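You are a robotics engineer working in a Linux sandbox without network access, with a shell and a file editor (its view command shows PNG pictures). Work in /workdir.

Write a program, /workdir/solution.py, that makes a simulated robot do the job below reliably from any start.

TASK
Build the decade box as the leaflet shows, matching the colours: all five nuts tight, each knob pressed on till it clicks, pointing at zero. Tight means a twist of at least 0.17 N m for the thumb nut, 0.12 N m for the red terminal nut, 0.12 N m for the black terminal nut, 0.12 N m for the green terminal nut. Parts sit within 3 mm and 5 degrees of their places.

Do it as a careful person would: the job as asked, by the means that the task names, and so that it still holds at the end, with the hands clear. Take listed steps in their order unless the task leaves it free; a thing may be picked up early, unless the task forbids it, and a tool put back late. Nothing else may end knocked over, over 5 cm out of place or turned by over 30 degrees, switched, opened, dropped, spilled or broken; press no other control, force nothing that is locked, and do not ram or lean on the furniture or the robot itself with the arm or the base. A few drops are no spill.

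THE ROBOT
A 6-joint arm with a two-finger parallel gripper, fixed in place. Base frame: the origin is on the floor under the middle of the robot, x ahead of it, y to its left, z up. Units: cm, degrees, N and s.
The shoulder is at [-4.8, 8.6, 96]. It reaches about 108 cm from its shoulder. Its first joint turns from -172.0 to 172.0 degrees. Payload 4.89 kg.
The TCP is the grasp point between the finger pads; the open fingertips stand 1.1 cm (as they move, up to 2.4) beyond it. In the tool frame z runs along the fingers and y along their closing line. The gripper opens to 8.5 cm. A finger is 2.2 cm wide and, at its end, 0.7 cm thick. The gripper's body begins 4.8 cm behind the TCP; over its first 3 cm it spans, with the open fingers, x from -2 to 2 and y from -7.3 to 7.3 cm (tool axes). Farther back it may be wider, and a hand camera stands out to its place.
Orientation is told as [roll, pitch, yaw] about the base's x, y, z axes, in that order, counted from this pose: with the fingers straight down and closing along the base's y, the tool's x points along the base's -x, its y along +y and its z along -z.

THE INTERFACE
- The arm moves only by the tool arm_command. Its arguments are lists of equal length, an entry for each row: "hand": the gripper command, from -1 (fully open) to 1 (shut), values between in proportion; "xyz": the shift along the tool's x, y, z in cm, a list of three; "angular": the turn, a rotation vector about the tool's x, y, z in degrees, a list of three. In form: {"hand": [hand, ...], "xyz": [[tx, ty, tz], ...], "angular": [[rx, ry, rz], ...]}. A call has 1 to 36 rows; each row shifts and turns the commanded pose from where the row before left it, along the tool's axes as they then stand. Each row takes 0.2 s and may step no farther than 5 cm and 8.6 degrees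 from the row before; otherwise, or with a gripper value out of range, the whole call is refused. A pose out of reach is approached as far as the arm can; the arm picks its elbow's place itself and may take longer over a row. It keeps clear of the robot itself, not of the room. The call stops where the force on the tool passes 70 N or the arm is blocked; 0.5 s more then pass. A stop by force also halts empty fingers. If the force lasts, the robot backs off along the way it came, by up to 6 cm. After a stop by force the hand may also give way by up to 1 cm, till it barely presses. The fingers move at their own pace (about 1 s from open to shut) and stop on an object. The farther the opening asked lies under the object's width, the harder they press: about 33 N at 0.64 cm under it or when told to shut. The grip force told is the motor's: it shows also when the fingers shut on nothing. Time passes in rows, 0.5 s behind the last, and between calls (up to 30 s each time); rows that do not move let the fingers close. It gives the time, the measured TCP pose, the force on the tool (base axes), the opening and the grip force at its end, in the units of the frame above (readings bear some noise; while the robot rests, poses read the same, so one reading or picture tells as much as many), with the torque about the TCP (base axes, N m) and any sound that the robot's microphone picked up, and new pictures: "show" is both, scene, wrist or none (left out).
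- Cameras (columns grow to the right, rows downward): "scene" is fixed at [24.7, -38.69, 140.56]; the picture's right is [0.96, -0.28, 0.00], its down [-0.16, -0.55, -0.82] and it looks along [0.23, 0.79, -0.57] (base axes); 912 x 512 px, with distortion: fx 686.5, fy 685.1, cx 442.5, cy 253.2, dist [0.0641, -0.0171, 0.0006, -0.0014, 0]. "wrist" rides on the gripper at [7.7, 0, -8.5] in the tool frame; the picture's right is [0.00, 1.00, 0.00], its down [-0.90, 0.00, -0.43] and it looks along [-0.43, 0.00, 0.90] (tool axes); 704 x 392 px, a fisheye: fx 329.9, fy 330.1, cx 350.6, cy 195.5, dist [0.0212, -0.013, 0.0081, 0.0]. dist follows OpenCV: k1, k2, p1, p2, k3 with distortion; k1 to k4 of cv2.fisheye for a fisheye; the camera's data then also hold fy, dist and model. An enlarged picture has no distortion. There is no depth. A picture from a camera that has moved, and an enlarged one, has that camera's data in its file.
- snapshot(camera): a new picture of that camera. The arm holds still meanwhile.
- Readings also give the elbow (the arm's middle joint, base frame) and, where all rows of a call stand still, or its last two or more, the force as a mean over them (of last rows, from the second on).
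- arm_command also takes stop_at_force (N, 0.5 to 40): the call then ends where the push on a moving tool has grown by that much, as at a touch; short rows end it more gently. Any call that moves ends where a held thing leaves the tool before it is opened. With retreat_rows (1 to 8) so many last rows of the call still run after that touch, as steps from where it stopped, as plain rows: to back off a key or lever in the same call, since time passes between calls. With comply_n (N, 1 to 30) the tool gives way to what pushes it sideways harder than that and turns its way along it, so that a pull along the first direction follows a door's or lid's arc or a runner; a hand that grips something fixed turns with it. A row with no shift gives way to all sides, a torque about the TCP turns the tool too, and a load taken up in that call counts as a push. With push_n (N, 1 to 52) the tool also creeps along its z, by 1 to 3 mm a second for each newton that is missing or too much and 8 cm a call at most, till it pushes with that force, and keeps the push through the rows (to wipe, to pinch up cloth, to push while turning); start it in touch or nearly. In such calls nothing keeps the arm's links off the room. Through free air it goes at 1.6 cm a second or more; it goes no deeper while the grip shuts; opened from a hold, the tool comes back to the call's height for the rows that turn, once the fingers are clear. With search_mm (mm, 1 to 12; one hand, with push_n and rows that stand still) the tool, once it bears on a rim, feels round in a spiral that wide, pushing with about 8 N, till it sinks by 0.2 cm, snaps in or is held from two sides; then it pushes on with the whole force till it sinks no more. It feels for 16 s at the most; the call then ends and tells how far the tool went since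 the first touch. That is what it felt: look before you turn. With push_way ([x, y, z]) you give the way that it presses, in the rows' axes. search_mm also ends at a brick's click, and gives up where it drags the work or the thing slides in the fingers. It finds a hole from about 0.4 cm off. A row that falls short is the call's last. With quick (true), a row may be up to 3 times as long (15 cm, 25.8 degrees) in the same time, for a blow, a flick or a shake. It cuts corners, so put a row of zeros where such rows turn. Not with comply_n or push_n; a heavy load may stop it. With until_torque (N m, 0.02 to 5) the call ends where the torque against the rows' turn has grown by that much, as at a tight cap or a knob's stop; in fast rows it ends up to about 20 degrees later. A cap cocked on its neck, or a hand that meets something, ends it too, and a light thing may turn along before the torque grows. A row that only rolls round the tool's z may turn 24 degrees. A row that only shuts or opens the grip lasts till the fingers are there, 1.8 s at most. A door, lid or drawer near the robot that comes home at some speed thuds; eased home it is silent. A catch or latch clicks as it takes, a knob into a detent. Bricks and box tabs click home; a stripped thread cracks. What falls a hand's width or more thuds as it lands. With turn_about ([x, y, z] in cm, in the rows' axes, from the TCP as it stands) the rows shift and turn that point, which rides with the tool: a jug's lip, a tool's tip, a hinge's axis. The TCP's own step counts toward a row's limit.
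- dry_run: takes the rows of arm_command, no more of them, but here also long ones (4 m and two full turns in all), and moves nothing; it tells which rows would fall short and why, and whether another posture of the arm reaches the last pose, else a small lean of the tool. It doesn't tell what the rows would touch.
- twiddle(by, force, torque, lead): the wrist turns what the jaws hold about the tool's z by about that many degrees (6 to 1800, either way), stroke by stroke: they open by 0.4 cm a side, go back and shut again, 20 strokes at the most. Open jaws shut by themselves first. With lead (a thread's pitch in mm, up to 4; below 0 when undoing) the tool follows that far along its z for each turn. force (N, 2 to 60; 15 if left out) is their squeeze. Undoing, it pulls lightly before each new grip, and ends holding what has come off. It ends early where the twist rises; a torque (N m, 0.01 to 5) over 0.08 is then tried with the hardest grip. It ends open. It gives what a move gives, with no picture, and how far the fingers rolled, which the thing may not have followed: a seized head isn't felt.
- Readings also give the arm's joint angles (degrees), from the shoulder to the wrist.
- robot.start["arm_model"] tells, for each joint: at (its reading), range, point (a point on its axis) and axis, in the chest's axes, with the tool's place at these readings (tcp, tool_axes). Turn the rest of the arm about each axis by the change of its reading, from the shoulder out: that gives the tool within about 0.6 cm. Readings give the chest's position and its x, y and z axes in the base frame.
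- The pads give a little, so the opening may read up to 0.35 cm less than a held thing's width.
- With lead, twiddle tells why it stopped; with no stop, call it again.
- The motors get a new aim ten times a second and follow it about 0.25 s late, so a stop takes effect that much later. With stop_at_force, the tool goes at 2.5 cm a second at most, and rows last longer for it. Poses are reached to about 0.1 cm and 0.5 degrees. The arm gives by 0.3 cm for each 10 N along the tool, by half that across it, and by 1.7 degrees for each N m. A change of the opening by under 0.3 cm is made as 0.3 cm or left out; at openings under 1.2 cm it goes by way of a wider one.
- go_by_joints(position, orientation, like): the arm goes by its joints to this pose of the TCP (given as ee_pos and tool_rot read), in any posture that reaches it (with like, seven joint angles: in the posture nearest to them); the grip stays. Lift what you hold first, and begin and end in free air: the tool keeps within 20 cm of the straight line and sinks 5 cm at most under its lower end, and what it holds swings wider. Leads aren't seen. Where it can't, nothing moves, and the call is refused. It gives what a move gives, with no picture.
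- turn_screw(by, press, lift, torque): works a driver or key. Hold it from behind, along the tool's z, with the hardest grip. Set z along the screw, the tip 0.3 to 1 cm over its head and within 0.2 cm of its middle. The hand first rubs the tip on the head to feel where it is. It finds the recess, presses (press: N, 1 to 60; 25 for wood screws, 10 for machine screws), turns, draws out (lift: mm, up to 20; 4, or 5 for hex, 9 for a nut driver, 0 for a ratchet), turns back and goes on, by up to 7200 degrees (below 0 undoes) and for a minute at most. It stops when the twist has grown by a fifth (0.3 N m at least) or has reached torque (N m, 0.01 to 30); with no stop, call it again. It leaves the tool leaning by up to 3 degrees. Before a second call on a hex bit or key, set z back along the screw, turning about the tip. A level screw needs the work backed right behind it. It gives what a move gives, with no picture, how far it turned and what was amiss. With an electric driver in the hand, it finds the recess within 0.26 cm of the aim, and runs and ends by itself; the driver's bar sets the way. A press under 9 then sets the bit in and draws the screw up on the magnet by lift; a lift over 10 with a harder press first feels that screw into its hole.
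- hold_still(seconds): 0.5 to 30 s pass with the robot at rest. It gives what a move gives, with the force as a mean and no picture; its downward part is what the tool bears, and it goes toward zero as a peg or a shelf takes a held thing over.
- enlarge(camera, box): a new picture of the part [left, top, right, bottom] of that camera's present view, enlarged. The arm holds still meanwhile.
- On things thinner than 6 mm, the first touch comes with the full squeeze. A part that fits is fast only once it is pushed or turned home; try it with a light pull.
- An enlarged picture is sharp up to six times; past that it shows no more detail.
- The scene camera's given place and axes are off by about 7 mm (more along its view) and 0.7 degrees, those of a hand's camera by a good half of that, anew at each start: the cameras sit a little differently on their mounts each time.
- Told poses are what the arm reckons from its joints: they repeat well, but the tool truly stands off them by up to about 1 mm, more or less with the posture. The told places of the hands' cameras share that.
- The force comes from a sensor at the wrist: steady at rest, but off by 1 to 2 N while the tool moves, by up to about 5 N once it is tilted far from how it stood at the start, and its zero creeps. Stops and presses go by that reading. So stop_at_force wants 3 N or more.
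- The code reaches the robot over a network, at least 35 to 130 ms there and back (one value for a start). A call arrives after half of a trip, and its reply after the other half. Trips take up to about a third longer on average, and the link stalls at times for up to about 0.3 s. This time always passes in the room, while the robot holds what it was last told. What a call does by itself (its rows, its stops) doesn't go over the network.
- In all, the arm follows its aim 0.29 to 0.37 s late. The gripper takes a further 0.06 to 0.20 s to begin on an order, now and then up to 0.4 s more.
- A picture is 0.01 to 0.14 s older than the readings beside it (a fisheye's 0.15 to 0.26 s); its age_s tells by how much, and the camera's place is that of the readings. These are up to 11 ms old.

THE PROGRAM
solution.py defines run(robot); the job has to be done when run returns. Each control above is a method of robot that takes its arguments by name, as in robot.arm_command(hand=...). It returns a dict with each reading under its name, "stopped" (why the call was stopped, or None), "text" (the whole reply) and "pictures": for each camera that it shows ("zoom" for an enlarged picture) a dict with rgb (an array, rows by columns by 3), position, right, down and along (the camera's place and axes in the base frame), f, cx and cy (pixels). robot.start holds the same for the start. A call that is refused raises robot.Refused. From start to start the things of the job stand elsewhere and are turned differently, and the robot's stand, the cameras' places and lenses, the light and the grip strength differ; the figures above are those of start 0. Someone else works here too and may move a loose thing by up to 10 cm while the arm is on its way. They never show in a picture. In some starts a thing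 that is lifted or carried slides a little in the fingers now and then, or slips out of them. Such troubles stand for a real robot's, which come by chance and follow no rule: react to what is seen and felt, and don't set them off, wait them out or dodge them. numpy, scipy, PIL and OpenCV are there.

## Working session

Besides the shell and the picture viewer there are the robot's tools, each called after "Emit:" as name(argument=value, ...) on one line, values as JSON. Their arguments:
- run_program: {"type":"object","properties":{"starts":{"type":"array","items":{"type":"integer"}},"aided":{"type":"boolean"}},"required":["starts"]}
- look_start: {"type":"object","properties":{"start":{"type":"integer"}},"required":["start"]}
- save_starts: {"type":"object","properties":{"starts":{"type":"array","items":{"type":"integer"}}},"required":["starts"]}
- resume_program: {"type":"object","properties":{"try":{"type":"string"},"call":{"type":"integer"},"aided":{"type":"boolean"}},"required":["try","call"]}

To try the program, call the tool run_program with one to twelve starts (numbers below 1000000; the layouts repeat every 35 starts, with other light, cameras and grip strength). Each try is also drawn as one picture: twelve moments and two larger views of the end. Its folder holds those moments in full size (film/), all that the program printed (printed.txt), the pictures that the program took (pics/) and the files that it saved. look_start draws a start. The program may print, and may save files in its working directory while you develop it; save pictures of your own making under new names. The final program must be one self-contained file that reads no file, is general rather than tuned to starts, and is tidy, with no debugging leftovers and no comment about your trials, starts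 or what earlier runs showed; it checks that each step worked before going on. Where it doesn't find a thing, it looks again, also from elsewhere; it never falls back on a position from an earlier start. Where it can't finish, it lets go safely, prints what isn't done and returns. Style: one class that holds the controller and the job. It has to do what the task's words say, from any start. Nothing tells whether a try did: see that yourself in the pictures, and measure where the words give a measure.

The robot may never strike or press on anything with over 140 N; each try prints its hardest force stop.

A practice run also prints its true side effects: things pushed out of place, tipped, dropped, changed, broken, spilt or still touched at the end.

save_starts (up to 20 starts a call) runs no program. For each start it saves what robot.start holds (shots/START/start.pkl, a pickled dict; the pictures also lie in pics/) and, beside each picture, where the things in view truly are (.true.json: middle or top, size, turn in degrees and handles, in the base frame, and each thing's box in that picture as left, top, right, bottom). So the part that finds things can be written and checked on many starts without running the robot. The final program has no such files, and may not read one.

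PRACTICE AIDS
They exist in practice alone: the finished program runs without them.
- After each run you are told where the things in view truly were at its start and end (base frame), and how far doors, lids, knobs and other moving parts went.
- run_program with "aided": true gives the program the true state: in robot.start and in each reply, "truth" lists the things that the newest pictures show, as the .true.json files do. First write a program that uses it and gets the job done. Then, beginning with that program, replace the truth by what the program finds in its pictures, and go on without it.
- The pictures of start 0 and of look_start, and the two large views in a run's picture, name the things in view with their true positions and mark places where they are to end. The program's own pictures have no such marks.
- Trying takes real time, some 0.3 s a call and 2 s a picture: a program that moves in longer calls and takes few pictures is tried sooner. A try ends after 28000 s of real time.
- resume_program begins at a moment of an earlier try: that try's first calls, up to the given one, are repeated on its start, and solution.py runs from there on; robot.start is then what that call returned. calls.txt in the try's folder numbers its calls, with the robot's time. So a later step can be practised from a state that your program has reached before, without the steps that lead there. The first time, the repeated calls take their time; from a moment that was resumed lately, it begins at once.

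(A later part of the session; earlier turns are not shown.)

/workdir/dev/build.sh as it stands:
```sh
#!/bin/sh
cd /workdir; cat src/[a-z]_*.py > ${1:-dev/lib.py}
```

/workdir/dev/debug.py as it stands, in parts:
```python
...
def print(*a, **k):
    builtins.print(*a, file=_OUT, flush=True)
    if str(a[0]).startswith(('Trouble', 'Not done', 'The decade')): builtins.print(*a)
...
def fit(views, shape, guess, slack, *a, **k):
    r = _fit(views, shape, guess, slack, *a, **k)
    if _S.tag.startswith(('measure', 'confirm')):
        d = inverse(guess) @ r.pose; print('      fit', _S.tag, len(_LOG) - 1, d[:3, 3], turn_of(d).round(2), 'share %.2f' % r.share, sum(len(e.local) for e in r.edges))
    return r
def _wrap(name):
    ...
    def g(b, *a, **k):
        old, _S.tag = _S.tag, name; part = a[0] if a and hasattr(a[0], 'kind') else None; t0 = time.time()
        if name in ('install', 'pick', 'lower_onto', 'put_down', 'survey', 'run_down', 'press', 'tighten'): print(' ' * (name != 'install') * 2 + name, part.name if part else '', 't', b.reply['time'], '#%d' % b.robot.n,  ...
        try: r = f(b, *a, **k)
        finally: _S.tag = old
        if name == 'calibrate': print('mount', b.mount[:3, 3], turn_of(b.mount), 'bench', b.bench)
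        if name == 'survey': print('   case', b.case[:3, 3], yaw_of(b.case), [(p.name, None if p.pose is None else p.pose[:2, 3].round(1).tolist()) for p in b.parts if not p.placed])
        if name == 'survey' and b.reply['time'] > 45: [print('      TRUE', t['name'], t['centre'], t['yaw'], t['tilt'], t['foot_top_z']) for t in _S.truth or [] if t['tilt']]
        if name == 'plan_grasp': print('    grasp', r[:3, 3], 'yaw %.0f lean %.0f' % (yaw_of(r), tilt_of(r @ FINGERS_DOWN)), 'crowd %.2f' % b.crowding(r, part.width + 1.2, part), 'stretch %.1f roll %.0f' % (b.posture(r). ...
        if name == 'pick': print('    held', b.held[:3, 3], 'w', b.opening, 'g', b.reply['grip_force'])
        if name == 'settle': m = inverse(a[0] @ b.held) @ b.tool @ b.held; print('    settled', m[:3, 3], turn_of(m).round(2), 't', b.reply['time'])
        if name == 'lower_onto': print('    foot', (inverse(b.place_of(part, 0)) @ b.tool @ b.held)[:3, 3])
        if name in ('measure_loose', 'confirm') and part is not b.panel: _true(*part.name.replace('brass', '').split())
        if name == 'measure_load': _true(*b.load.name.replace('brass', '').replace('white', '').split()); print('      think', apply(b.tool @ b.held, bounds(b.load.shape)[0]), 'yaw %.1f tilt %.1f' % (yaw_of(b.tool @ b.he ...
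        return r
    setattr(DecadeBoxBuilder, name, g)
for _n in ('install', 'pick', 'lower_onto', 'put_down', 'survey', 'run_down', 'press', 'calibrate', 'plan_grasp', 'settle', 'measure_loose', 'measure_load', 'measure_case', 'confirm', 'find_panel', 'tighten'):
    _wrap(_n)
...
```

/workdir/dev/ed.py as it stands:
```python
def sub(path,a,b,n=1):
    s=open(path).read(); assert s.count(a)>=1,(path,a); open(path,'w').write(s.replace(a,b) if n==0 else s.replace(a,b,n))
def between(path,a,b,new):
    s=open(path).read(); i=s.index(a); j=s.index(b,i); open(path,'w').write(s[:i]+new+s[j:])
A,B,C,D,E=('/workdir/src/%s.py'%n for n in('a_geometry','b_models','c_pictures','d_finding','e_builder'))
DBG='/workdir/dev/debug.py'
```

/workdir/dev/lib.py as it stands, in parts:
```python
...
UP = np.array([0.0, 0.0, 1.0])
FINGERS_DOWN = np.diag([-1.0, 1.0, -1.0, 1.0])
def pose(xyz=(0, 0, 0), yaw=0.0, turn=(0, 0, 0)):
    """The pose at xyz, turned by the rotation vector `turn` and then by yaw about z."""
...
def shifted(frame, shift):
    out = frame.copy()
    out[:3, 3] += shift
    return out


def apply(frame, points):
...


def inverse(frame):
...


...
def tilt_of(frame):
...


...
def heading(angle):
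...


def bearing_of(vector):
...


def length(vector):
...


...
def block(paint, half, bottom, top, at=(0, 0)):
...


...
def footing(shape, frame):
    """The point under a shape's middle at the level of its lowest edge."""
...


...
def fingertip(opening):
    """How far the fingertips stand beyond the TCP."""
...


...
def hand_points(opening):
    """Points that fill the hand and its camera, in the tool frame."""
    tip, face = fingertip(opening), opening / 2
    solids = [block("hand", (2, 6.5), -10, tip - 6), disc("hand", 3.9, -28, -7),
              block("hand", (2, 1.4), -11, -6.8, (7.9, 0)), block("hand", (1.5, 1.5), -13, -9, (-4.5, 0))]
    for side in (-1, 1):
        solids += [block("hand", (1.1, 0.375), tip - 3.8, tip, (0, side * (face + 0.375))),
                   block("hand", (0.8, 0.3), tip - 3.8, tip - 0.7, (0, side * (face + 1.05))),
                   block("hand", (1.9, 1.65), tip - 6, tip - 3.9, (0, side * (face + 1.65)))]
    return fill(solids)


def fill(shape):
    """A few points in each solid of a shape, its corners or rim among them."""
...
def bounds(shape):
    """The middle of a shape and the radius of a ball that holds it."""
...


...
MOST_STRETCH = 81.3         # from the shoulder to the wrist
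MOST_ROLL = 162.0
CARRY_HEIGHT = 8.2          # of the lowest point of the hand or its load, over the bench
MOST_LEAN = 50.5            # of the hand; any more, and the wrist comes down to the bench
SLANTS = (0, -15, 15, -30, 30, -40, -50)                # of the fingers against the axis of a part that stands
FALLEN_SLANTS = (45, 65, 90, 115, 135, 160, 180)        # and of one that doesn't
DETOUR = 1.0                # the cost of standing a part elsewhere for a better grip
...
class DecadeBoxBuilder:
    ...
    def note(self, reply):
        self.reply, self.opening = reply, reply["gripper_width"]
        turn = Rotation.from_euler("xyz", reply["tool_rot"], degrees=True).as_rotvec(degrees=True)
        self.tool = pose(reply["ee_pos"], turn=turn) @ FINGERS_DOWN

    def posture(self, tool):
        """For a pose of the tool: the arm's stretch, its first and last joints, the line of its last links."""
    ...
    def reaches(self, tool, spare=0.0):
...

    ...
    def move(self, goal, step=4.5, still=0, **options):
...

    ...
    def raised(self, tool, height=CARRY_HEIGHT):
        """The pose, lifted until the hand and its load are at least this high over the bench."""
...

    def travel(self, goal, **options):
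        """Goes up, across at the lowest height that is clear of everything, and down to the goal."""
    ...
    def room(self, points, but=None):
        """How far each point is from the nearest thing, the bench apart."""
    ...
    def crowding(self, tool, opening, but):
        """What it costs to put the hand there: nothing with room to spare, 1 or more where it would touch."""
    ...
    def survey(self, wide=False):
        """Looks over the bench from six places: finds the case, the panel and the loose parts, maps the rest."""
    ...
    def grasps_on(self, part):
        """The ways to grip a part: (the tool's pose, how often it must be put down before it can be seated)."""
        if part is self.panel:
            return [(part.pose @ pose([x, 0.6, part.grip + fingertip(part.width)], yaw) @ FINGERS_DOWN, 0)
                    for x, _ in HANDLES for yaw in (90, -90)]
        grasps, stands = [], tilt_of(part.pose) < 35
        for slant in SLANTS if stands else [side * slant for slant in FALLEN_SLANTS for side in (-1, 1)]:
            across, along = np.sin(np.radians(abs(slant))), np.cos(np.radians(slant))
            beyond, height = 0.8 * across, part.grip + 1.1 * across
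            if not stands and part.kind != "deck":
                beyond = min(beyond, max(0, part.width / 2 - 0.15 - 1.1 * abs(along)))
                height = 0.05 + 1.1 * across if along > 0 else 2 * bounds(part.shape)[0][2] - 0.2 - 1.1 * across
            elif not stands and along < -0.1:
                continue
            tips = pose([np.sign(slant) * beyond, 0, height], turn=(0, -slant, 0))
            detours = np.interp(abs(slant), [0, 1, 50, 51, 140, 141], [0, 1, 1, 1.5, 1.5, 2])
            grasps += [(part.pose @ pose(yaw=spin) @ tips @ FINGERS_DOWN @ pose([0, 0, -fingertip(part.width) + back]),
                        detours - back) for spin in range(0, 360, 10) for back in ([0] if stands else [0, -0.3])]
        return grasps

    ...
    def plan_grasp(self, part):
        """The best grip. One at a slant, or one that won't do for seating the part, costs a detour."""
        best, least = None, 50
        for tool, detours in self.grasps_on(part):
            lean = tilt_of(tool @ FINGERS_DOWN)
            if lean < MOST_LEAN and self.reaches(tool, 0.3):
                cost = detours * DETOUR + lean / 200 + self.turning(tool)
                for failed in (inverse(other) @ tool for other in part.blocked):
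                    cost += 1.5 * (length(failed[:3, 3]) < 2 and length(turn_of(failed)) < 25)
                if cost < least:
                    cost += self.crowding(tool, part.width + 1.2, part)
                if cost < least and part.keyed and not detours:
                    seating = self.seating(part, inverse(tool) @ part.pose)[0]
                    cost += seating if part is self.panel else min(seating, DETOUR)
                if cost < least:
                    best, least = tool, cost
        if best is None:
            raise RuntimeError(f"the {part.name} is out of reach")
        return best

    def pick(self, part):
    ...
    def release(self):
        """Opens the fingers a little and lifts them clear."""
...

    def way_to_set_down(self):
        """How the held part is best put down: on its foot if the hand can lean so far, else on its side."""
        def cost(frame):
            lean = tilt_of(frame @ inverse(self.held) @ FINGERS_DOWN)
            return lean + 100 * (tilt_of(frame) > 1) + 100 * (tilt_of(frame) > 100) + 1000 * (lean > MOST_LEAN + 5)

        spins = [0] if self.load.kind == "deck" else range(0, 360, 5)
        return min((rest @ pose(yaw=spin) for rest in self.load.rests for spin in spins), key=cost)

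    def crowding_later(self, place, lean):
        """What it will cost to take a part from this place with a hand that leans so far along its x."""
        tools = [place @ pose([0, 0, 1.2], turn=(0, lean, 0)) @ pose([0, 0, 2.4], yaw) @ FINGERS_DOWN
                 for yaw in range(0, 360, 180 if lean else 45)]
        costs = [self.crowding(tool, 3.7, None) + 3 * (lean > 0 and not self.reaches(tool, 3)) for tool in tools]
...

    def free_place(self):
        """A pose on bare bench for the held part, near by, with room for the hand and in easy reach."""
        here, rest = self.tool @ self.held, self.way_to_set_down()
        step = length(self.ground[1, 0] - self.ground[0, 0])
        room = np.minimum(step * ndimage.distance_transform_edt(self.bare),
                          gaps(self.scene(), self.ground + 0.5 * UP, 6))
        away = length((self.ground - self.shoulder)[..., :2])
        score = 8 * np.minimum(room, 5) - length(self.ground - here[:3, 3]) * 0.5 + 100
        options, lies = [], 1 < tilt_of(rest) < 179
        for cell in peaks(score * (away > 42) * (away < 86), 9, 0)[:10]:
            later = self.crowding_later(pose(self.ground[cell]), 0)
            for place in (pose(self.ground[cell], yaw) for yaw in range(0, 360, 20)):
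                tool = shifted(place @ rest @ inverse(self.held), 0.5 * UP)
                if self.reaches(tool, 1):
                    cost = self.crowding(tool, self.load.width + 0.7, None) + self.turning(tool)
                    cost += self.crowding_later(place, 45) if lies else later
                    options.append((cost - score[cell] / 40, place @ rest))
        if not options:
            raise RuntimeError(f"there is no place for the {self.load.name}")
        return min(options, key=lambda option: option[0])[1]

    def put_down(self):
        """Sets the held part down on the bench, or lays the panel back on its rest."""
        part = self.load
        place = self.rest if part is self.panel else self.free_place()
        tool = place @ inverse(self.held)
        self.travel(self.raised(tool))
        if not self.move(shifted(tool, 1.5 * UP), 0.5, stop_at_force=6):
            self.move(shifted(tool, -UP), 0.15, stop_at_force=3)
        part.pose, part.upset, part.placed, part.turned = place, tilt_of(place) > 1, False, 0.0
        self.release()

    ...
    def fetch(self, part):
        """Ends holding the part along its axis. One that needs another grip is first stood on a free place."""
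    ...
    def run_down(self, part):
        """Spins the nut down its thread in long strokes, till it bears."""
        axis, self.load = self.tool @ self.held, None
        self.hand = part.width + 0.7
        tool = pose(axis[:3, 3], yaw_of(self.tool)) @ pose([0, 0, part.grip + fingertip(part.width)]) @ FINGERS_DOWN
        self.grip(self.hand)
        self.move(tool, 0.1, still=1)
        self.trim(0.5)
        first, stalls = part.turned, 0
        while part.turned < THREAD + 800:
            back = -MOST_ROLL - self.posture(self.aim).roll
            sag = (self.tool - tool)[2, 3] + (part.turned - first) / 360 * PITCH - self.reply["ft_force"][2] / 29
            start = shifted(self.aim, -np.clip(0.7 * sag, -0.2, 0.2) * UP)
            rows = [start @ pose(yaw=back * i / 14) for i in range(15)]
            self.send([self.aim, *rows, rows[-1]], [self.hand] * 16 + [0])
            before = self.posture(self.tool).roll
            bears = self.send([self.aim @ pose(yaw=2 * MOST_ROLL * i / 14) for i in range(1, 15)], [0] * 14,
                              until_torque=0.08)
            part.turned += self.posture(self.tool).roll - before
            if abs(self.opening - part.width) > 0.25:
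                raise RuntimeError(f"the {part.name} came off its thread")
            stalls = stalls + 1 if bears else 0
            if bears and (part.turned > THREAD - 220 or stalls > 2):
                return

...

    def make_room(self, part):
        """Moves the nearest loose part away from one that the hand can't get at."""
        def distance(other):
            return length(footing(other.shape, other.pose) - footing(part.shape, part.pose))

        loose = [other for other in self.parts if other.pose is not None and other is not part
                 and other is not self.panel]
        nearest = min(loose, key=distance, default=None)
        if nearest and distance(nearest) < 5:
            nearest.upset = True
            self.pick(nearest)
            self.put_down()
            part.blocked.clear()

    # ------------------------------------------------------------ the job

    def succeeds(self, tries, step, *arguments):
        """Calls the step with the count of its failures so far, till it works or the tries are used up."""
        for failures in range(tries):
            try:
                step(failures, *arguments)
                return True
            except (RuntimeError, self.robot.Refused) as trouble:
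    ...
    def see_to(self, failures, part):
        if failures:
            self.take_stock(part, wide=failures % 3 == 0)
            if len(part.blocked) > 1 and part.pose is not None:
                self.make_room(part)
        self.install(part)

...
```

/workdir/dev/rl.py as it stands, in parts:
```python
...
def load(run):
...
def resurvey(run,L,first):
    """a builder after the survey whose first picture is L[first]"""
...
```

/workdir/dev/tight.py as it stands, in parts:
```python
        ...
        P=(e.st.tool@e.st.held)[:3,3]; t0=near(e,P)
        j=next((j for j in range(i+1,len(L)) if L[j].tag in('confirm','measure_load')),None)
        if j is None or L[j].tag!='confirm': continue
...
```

View /tmp/a.png

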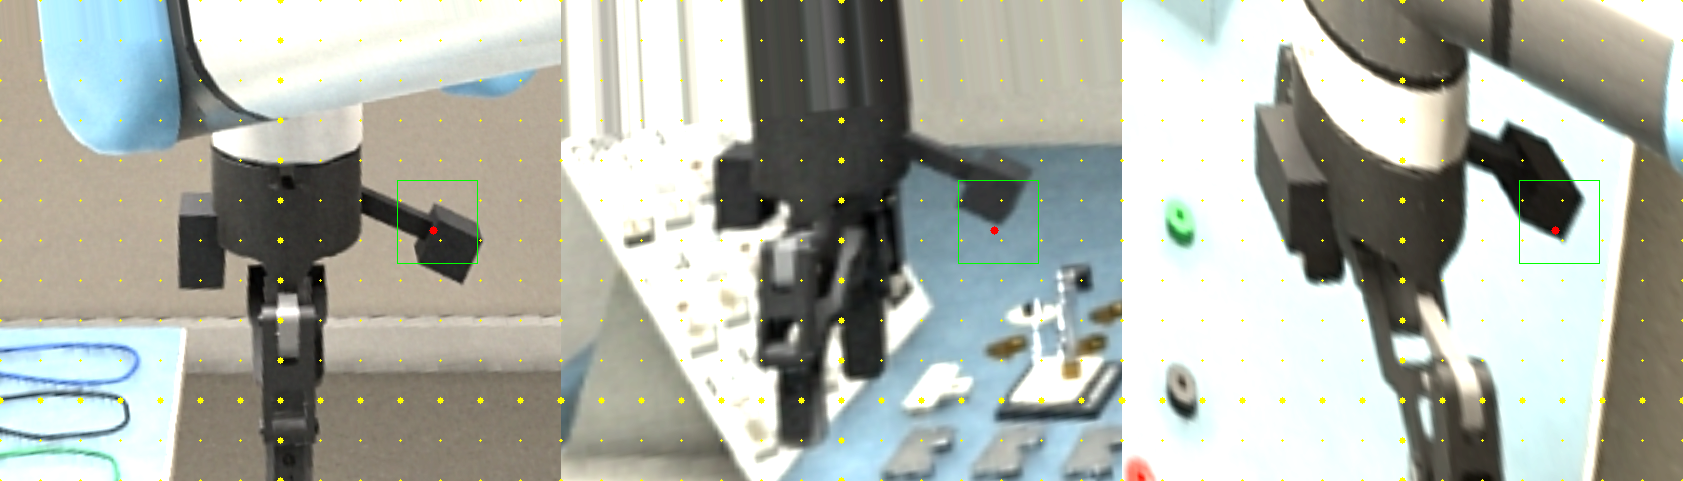

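```bash
cd /workdir && cat > dev/_e.py <<'EOF'
from ed import *
sub(B,'''              block("hand", (2, 1.4), -11, -6.8, (7.9, 0)), block("hand", (1.5, 1.5), -13, -9, (-4.5, 0))]''',
'''              block("hand", (1.3, 1.4), -10.6, -7.7, (7.7, 0)), block("hand", (0.6, 1.4), -11.4, -9.2, (9.5, 0)),
              block("hand", (1.1, 4.2), -11.5, -7, (-4.2, 0))]''')
sub(E,'MOST_ROLL = 162.0\n','MOST_ROLL, STROKE = 169.0, 162.0    # of the last joint, either way: to get somewhere, and to spin a nut\nCLEARANCE = 0.9             # how much wider than a part the fingers open to take it\n')
sub(E,'back = -MOST_ROLL -','back = -STROKE -'); sub(E,'2 * MOST_ROLL * i','2 * STROKE * i')
sub(E,'(0, -15, 15, -30, 30, -40, -50)                #','(0, -15, 15, -30, 30, -40, 40, -50)           #')
sub(E,'(45, 65, 90, 115, 135, 160, 180)        #','(40, 50, 70, 90, 110, 130, 140, 160, 180)  #')
sub(E,'part.width + 1.2','part.width + CLEARANCE',0)
sub(E,'for spin in range(0, 360, 10) for back','for spin in range(0, 360, 5) for back')
sub(E,'''        spins = [0] if self.load.kind == "deck" else range(0, 360, 5)
        return min((rest @ pose(yaw=spin) for rest in self.load.rests for spin in spins), key=cost)
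''','''        spins = [0] if self.load.kind == "deck" else range(0, 360, 5)
        rest = min((rest @ pose(yaw=spin) for rest in self.load.rests for spin in spins), key=cost)
        hand = rest @ inverse(self.held) @ FINGERS_DOWN
        hinge = np.cross(hand[:3, 2], UP)
        rest = pose(turn=hinge / max(length(hinge), 1e-9) * np.clip(tilt_of(hand) - 36, 0, 11)) @ rest
        return shifted(rest, -footing(self.load.shape, rest))
''')
sub(E,'''        """How the held part is best put down: on its foot if the hand can lean so far, else on its side."""''',
'''        """How the held part is best put down: on its foot if the hand can lean so far, else on its side.

        Where the hand leans far, the part is left a little tipped, and drops the rest of the way.
        """''')
sub(E,'options, lies = [], 1 < tilt_of(rest) < 179','options, lies = [], 20 < tilt_of(rest) < 160')
sub(E,'self.crowding_later(place, 45)','self.crowding_later(place, 40)')
sub(E,'''        part.pose, part.upset, part.placed, part.turned = place, tilt_of(place) > 1, False, 0.0
''','''        part.pose, part.upset = place, tilt_of(place) > 1
''')
sub(E,'''    def make_room(self, part):
        """Moves the nearest loose part away from one that the hand can't get at."""
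''','''    def drag(self, part):
        """Draws a part out into the open under the tips of the shut fingers."""
        foot = footing(part.shape, part.pose)
        top = foot + UP * (apply(part.pose, fill(part.shape))[:, 2].max() - foot[2])
        tools = [pose(top, yaw, (0, slant, 0)) @ FINGERS_DOWN @ pose([1.1 * np.sign(slant), 0, -fingertip(0)])
                 for slant in SLANTS for yaw in range(0, 360, 15)]
        shifts = [3.5 * heading(way) for way in range(0, 360, 15)]
        body = apply(part.pose, fill(part.shape))
        shift = max(shifts, key=lambda shift: np.mean([self.room(body + shift * share, part).min() for share in (
            0.25, 0.5, 1)]) - 0.05 * length(foot + shift - self.shoulder))
        tools = [tool for tool in tools if self.reaches(tool, 0.3) and self.reaches(shifted(tool, shift))]
        if not tools:
            raise RuntimeError(f"the {part.name} is out of reach")
        tool = min(tools, key=lambda tool: self.crowding(tool, 0, part) + tilt_of(tool @ FINGERS_DOWN) / 200)
        self.hand = 0
        self.travel(self.raised(tool))
        if not self.move(shifted(tool, UP), 0.5, stop_at_force=6):
            self.move(shifted(tool, -1.2 * UP), 0.15, stop_at_force=4)
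        if abs((self.tool - tool)[2, 3]) < 0.9:
            self.move(shifted(self.aim, shift), 0.3, stop_at_force=15)
        self.move(self.raised(self.aim), 1.5)

    def make_room(self, part):
        """For a part that the hand can't get at: moves a loose neighbour away, or else drags the part out."""
''')
sub(E,'''        if nearest and distance(nearest) < 5:
            nearest.upset = True
            self.pick(nearest)
            self.put_down()
            part.blocked.clear()
''','''        part.blocked.clear()
        if nearest and distance(nearest) < 4.5 and not nearest.blocked:
            nearest.upset = True
            self.pick(nearest)
            self.put_down()
        else:
            self.inspect(part)
            self.drag(part)
            self.survey()
''')
sub(E,'if len(part.blocked) > 1 and part.pose is not None:','if len(part.blocked) > 1 and part.pose is not None and part is not self.panel:')
sub(E,'''        if best is None:
            raise''','''        if best is None:
            part.blocked.append(part.pose)
            raise''')
sub(DBG,"'find_panel', 'tighten'):","'find_panel', 'tighten', 'inspect', 'seen_at_place', 'drag', 'make_room', 'take_stock', 'free_place'):")
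sub(DBG,"'measure_case', 'confirm', ","'measure_case', ")
sub(DBG,"'press', 'tighten'): print","'press', 'tighten', 'inspect', 'drag', 'make_room', 'take_stock'): print")
sub(DBG,"_S.tag.startswith(('measure', 'confirm'))","_S.tag.startswith(('measure', 'seen_at'))")
sub(DBG,"part.width + 1.2","part.width + CLEARANCE")
sub(DBG,"if name in ('measure_loose', 'confirm') and","if name == 'inspect': print('      think', apply(part.pose, bounds(part.shape)[0]), 'tilt %.0f' % tilt_of(part.pose), 'heading %.0f' % bearing_of(part.pose[:3, 2]))\n        if name == 'free_place': print('    place', r[:3, 3], 'tilt %.0f lean %.0f' % (tilt_of(r), tilt_of(r @ inverse(b.held) @ FINGERS_DOWN)), '%.1fs' % (time.time() - t0))\n        if name in ('measure_loose', 'seen_at_place', 'inspect') and")
sub('/workdir/dev/tight.py',"'confirm'","'seen_at_place'",0)
EOF
cd dev && python3 _e.py && cd .. && dev/build.sh && cat > dev/t5.py <<'EOF'
# kinematic test of fetching fallen parts
from rl import *
import importlib.util
def tool_of(r):
    R=np.eye(4); R[:3,:3]=Rotation.from_euler('xyz',r['tool_rot'],degrees=True).as_matrix(); return shifted(R@FINGERS_DOWN,r['ee_pos'])
class Fake:
    Refused=KeyError
    def __init__(s,b): s.b=b; s.T=b.aim.copy(); s.t=0; s.w=8.5; s.worst=[0,0,99]
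    def arm_command(s,hand,xyz,angular,**o):
        assert len(hand)==len(xyz)<=36
        for h,x,a in zip(hand,xyz,angular):
            pure=length(x)<1e-4 and length(a[:2])<1e-4
            assert length(x)<=5 and length(a)<=(24 if pure else 8.6),(x,a)
            s.T=s.T@pose(x,turn=a); s.t+=0.2; p=s.b.posture(s.T); s.worst=[max(s.worst[0],p.stretch),max(s.worst[1],abs(p.roll)),min(s.worst[2],p.links[:,2].min()-74-4.3)]
        s.t+=0.5; s.w=max((1-hand[-1])*4.25,s.width if hand[-1]==1 else 0)
        return dict(stopped=None,time=s.t,ee_pos=s.T[:3,3],tool_rot=Rotation.from_matrix((s.T@FINGERS_DOWN)[:3,:3]).as_euler('xyz',degrees=True),gripper_width=s.w,ft_force=[0,0,0],heard='snap')
rng=np.random.default_rng(0)
for run in sys.argv[1:]:
    L=load(run); b=resurvey(run,L,[e.tag for e in L].index('survey')); b.rest=b.panel.pose; r=b.robot=Fake(b)
    b.measure_loose=lambda *a,**k:None
    def inspect(p):
        if tilt_of(p.pose)>1:
            f=footing(p.shape,p.pose); best=min(p.rests,key=lambda x:abs(tilt_of(x)-tilt_of(p.pose))); p.pose=pose([*f[:2],b.bench],bearing_of(p.pose[:3,2]))@best
        p.upset=tilt_of(p.pose)>1
    b.inspect=inspect; pg=b.plan_grasp; fp=b.free_place; log=[]
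    def plan(p):
        g=pg(p); s='[tilt %.0f slant %.0f lean %.0f crowd %.2f]'%(tilt_of(p.pose),tilt_of(inverse(p.pose)@g@FINGERS_DOWN),tilt_of(g@FINGERS_DOWN),b.crowding(g,p.width+.9,p))
        if s not in log[-1:]: log.append(s)
        return g
    def free():
        q=fp(); t=q@inverse(b.held); log.append('put(%.0f lean %.0f cr %.2f)'%(tilt_of(q),tilt_of(t@FINGERS_DOWN),b.crowding(shifted(t,.5*UP),3,None))); return q
    b.plan_grasp=plan; b.free_place=free
    for p in b.parts:
        if p is b.panel: continue
        old=p.pose; rest=p.rests[rng.integers(1,min(len(p.rests),4))]; p.pose=pose(old[:3,3],rng.uniform(0,360))@rest; p.upset=True; p.blocked.clear(); del log[:]; r.width=p.width; t0=time.time(); r.worst=[0,0,99]
        try: b.fetch(p)
        except RuntimeError as e: log.append('TROUBLE '+str(e))
        print(p.name,'r %.0f'%length((old[:3,3]-b.shoulder)[:2]),*log,np.round(r.worst),'%.0fs'%(time.time()-t0),flush=True); b.load=None; p.pose=None; b.release()
EOF
OMP_NUM_THREADS=1 python3 dev/t5.py 018_start4 018_start10
```

```text
red deck r 100 TROUBLE the red deck is out of reach [ 0  0 99] 0s
yellow deck r 84 [tilt 92 slant 90 lean 2 crowd 0.00] put(92 lean 2 cr 0.00) [tilt 92 slant 90 lean 2 crowd 0.00] put(92 lean 2 cr 0.00) [tilt 92 slant 90 lean 2 crowd 0.00] put(92 lean 2 cr 0.00) [tilt 92 slant 90 lean 2 crowd 0.00] put(92 lean 2 cr 0.00) [tilt 92 slant 90 lean 2 crowd 0.00] put(92 lean 2 cr 0.00) TROUBLE no grip on the yellow deck lets it be put in its place [ 81. 108.  21.] 8s
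green deck r 106 TROUBLE the green deck is out of reach [ 0  0 99] 0s
blue deck r 89 [tilt 92 slant 90 lean 2 crowd 0.00] put(92 lean 2 cr 0.00) [tilt 92 slant 90 lean 2 crowd 0.00] put(92 lean 2 cr 0.00) [tilt 92 slant 90 lean 2 crowd 0.00] put(92 lean 2 cr 0.00) [tilt 92 slant 90 lean 2 crowd 0.00] put(92 lean 2 cr 0.00) [tilt 92 slant 90 lean 2 crowd 0.00] put(92 lean 2 cr 0.00) TROUBLE no grip on the blue deck lets it be put in its place [ 79. 108.  21.] 7s
brass thumb nut r 72 [tilt 180 slant 140 lean 40 crowd 0.00] put(101 lean 39 cr 0.00) [tilt 90 slant 50 lean 40 crowd 0.00] put(11 lean 39 cr 0.00) [tilt 0 slant 0 lean 0 crowd 0.00] [ 75. 148.  13.] 2s
brass thumb nut r 86 [tilt 180 slant 140 lean 40 crowd 0.00] put(101 lean 39 cr 0.03) [tilt 90 slant 50 lean 40 crowd 0.00] put(11 lean 39 cr 0.00) [tilt 0 slant 0 lean 0 crowd 0.00] [ 73. 143.   9.] 3s
red collar r 62 [tilt 90 slant 50 lean 40 crowd 0.00] put(11 lean 39 cr 0.00) [tilt 0 slant 0 lean 0 crowd 0.00] [70. 33. 10.] 1s
black collar r 74 [tilt 90 slant 50 lean 40 crowd 0.00] put(11 lean 39 cr 0.00) [tilt 0 slant 0 lean 0 crowd 0.00] [68. 61. 12.] 1s
green collar r 77 [tilt 90 slant 90 lean 0 crowd 0.00] put(90 lean 0 cr 0.00) [tilt 90 slant 50 lean 40 crowd 0.00] put(11 lean 39 cr 0.00) [tilt 0 slant 0 lean 0 crowd 0.00] [80. 54. 10.] 2s
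red terminal nut r 54 [tilt 90 slant 50 lean 40 crowd 0.26] put(11 lean 39 cr 0.00) [tilt 0 slant 0 lean 0 crowd 0.00] [64. 20.  9.] 1s
black terminal nut r 70 [tilt 180 slant 140 lean 40 crowd 0.00] put(101 lean 39 cr 0.00) [tilt 90 slant 50 lean 40 crowd 0.00] put(11 lean 39 cr 0.00) [tilt 0 slant 0 lean 0 crowd 0.00] [73. 57. 11.] 3s
green terminal nut r 58 [tilt 180 slant 140 lean 40 crowd 0.00] put(101 lean 39 cr 0.00) [tilt 90 slant 50 lean 40 crowd 0.00] put(11 lean 39 cr 0.00) [tilt 0 slant 0 lean 0 crowd 0.00] [57. 97. 12.] 2s
red knob r 92 [tilt 90 slant 50 lean 40 crowd 0.00] put(11 lean 39 cr 0.01) [tilt 0 slant 0 lean 0 crowd 0.00] [ 72. 164.  11.] 1s
yellow knob r 97 [tilt 90 slant 50 lean 41 crowd 0.03] put(11 lean 39 cr 0.00) [tilt 0 slant 0 lean 0 crowd 0.00] [ 80. 169.  13.] 1s
green knob r 82 [tilt 90 slant 90 lean 0 crowd 0.00] put(90 lean 0 cr 0.00) [tilt 90 slant 50 lean 40 crowd 0.00] put(11 lean 39 cr 0.00) [tilt 0 slant 0 lean 0 crowd 0.00] [ 80. 169.  10.] 2s
blue knob r 103 [tilt 90 slant 50 lean 41 crowd 7.84] put(11 lean 39 cr 0.00) [tilt 0 slant 0 lean 0 crowd 0.00] [81. 51. 10.] 1s
red deck r 99 [tilt 92 slant 70 lean 23 crowd 1.34] put(92 lean 23 cr 0.00) [tilt 92 slant 90 lean 10 crowd 0.00] put(92 lean 10 cr 0.00) [tilt 92 slant 90 lean 10 crowd 0.00] put(92 lean 10 cr 0.00) [tilt 92 slant 90 lean 10 crowd 0.00] put(92 lean 10 cr 0.00) [tilt 92 slant 90 lean 10 crowd 0.00] put(92 lean 10 cr 0.00) TROUBLE no grip on the red deck lets it be put in its place [79. 38. 17.] 9s
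yellow deck r 80 [tilt 92 slant 50 lean 42 crowd 0.00] put(11 lean 39 cr 0.00) [tilt 0 slant 0 lean 0 crowd 0.00] [ 79. 164.  17.] 1s
green deck r 80 [tilt 92 slant 90 lean 2 crowd 0.00] put(92 lean 2 cr 0.00) [tilt 92 slant 90 lean 2 crowd 0.00] put(92 lean 2 cr 0.00) [tilt 92 slant 90 lean 2 crowd 0.00] put(92 lean 2 cr 0.00) [tilt 92 slant 90 lean 2 crowd 0.00] put(92 lean 2 cr 0.00) [tilt 92 slant 90 lean 2 crowd 0.00] put(92 lean 2 cr 0.00) TROUBLE no grip on the green deck lets it be put in its place [ 74. 164.  21.] 8s
blue deck r 97 [tilt 92 slant 70 lean 22 crowd 0.19] put(92 lean 22 cr 0.00) [tilt 92 slant 90 lean 2 crowd 0.00] put(92 lean 2 cr 0.00) [tilt 92 slant 90 lean 2 crowd 0.00] put(92 lean 2 cr 0.00) [tilt 92 slant 90 lean 2 crowd 0.00] put(92 lean 2 cr 0.00) [tilt 92 slant 90 lean 2 crowd 0.00] put(92 lean 2 cr 0.00) TROUBLE no grip on the blue deck lets it be put in its place [ 78. 160.  16.] 8s
brass thumb nut r 69 [tilt 180 slant 140 lean 40 crowd 0.00] put(101 lean 39 cr 0.00) [tilt 90 slant 50 lean 40 crowd 0.00] put(11 lean 39 cr 0.00) [tilt 0 slant 0 lean 0 crowd 0.00] [ 74. 162.  10.] 3s
brass thumb nut r 79 [tilt 180 slant 140 lean 40 crowd 0.00] put(101 lean 39 cr 0.00) [tilt 90 slant 50 lean 40 crowd 0.00] put(11 lean 39 cr 0.00) [tilt 0 slant 0 lean 0 crowd 0.00] [ 80. 153.  11.] 2s
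red collar r 75 [tilt 90 slant 90 lean 0 crowd 0.00] put(90 lean 0 cr 0.00) [tilt 90 slant 50 lean 40 crowd 0.02] put(11 lean 39 cr 0.00) [tilt 0 slant 0 lean 0 crowd 0.00] [ 75. 132.  13.] 2s
black collar r 66 [tilt 90 slant 50 lean 40 crowd 0.00] put(11 lean 39 cr 0.00) [tilt 0 slant 0 lean 0 crowd 0.00] [ 78. 130.  12.] 1s
green collar r 67 [tilt 90 slant 50 lean 40 crowd 0.26] put(11 lean 39 cr 0.00) [tilt 0 slant 0 lean 0 crowd 0.00] [ 73. 110.  10.] 1s
red terminal nut r 73 [tilt 180 slant 140 lean 40 crowd 0.00] put(101 lean 39 cr 0.00) [tilt 90 slant 50 lean 40 crowd 0.00] put(11 lean 39 cr 0.00) [tilt 0 slant 0 lean 0 crowd 0.00] [76.  5. 10.] 2s
black terminal nut r 79 [tilt 90 slant 50 lean 40 crowd 0.00] put(11 lean 39 cr 0.00) [tilt 0 slant 0 lean 0 crowd 0.00] [82. 32. 10.] 1s
green terminal nut r 63 [tilt 90 slant 50 lean 40 crowd 0.00] put(11 lean 39 cr 0.00) [tilt 0 slant 0 lean 0 crowd 0.00] [69. 32. 10.] 1s
red knob r 86 [tilt 180 slant 140 lean 40 crowd 0.00] put(101 lean 39 cr 0.00) [tilt 90 slant 50 lean 40 crowd 0.00] put(11 lean 39 cr 0.00) [tilt 0 slant 0 lean 0 crowd 0.00] [ 80. 149.  15.] 3s
yellow knob r 106 TROUBLE the yellow knob is out of reach [ 0  0 99] 0s
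green knob r 90 [tilt 180 slant 140 lean 40 crowd 0.00] put(101 lean 39 cr 0.00) [tilt 90 slant 50 lean 40 crowd 0.00] put(11 lean 39 cr 0.00) [tilt 0 slant 0 lean 0 crowd 0.00] [ 81. 151.  11.] 2s
blue knob r 93 [tilt 180 slant 140 lean 40 crowd 0.00] put(101 lean 39 cr 0.00) [tilt 90 slant 50 lean 40 crowd 0.00] put(11 lean 39 cr 0.00) [tilt 0 slant 0 lean 0 crowd 0.00] [78. 99. 10.] 2s
```

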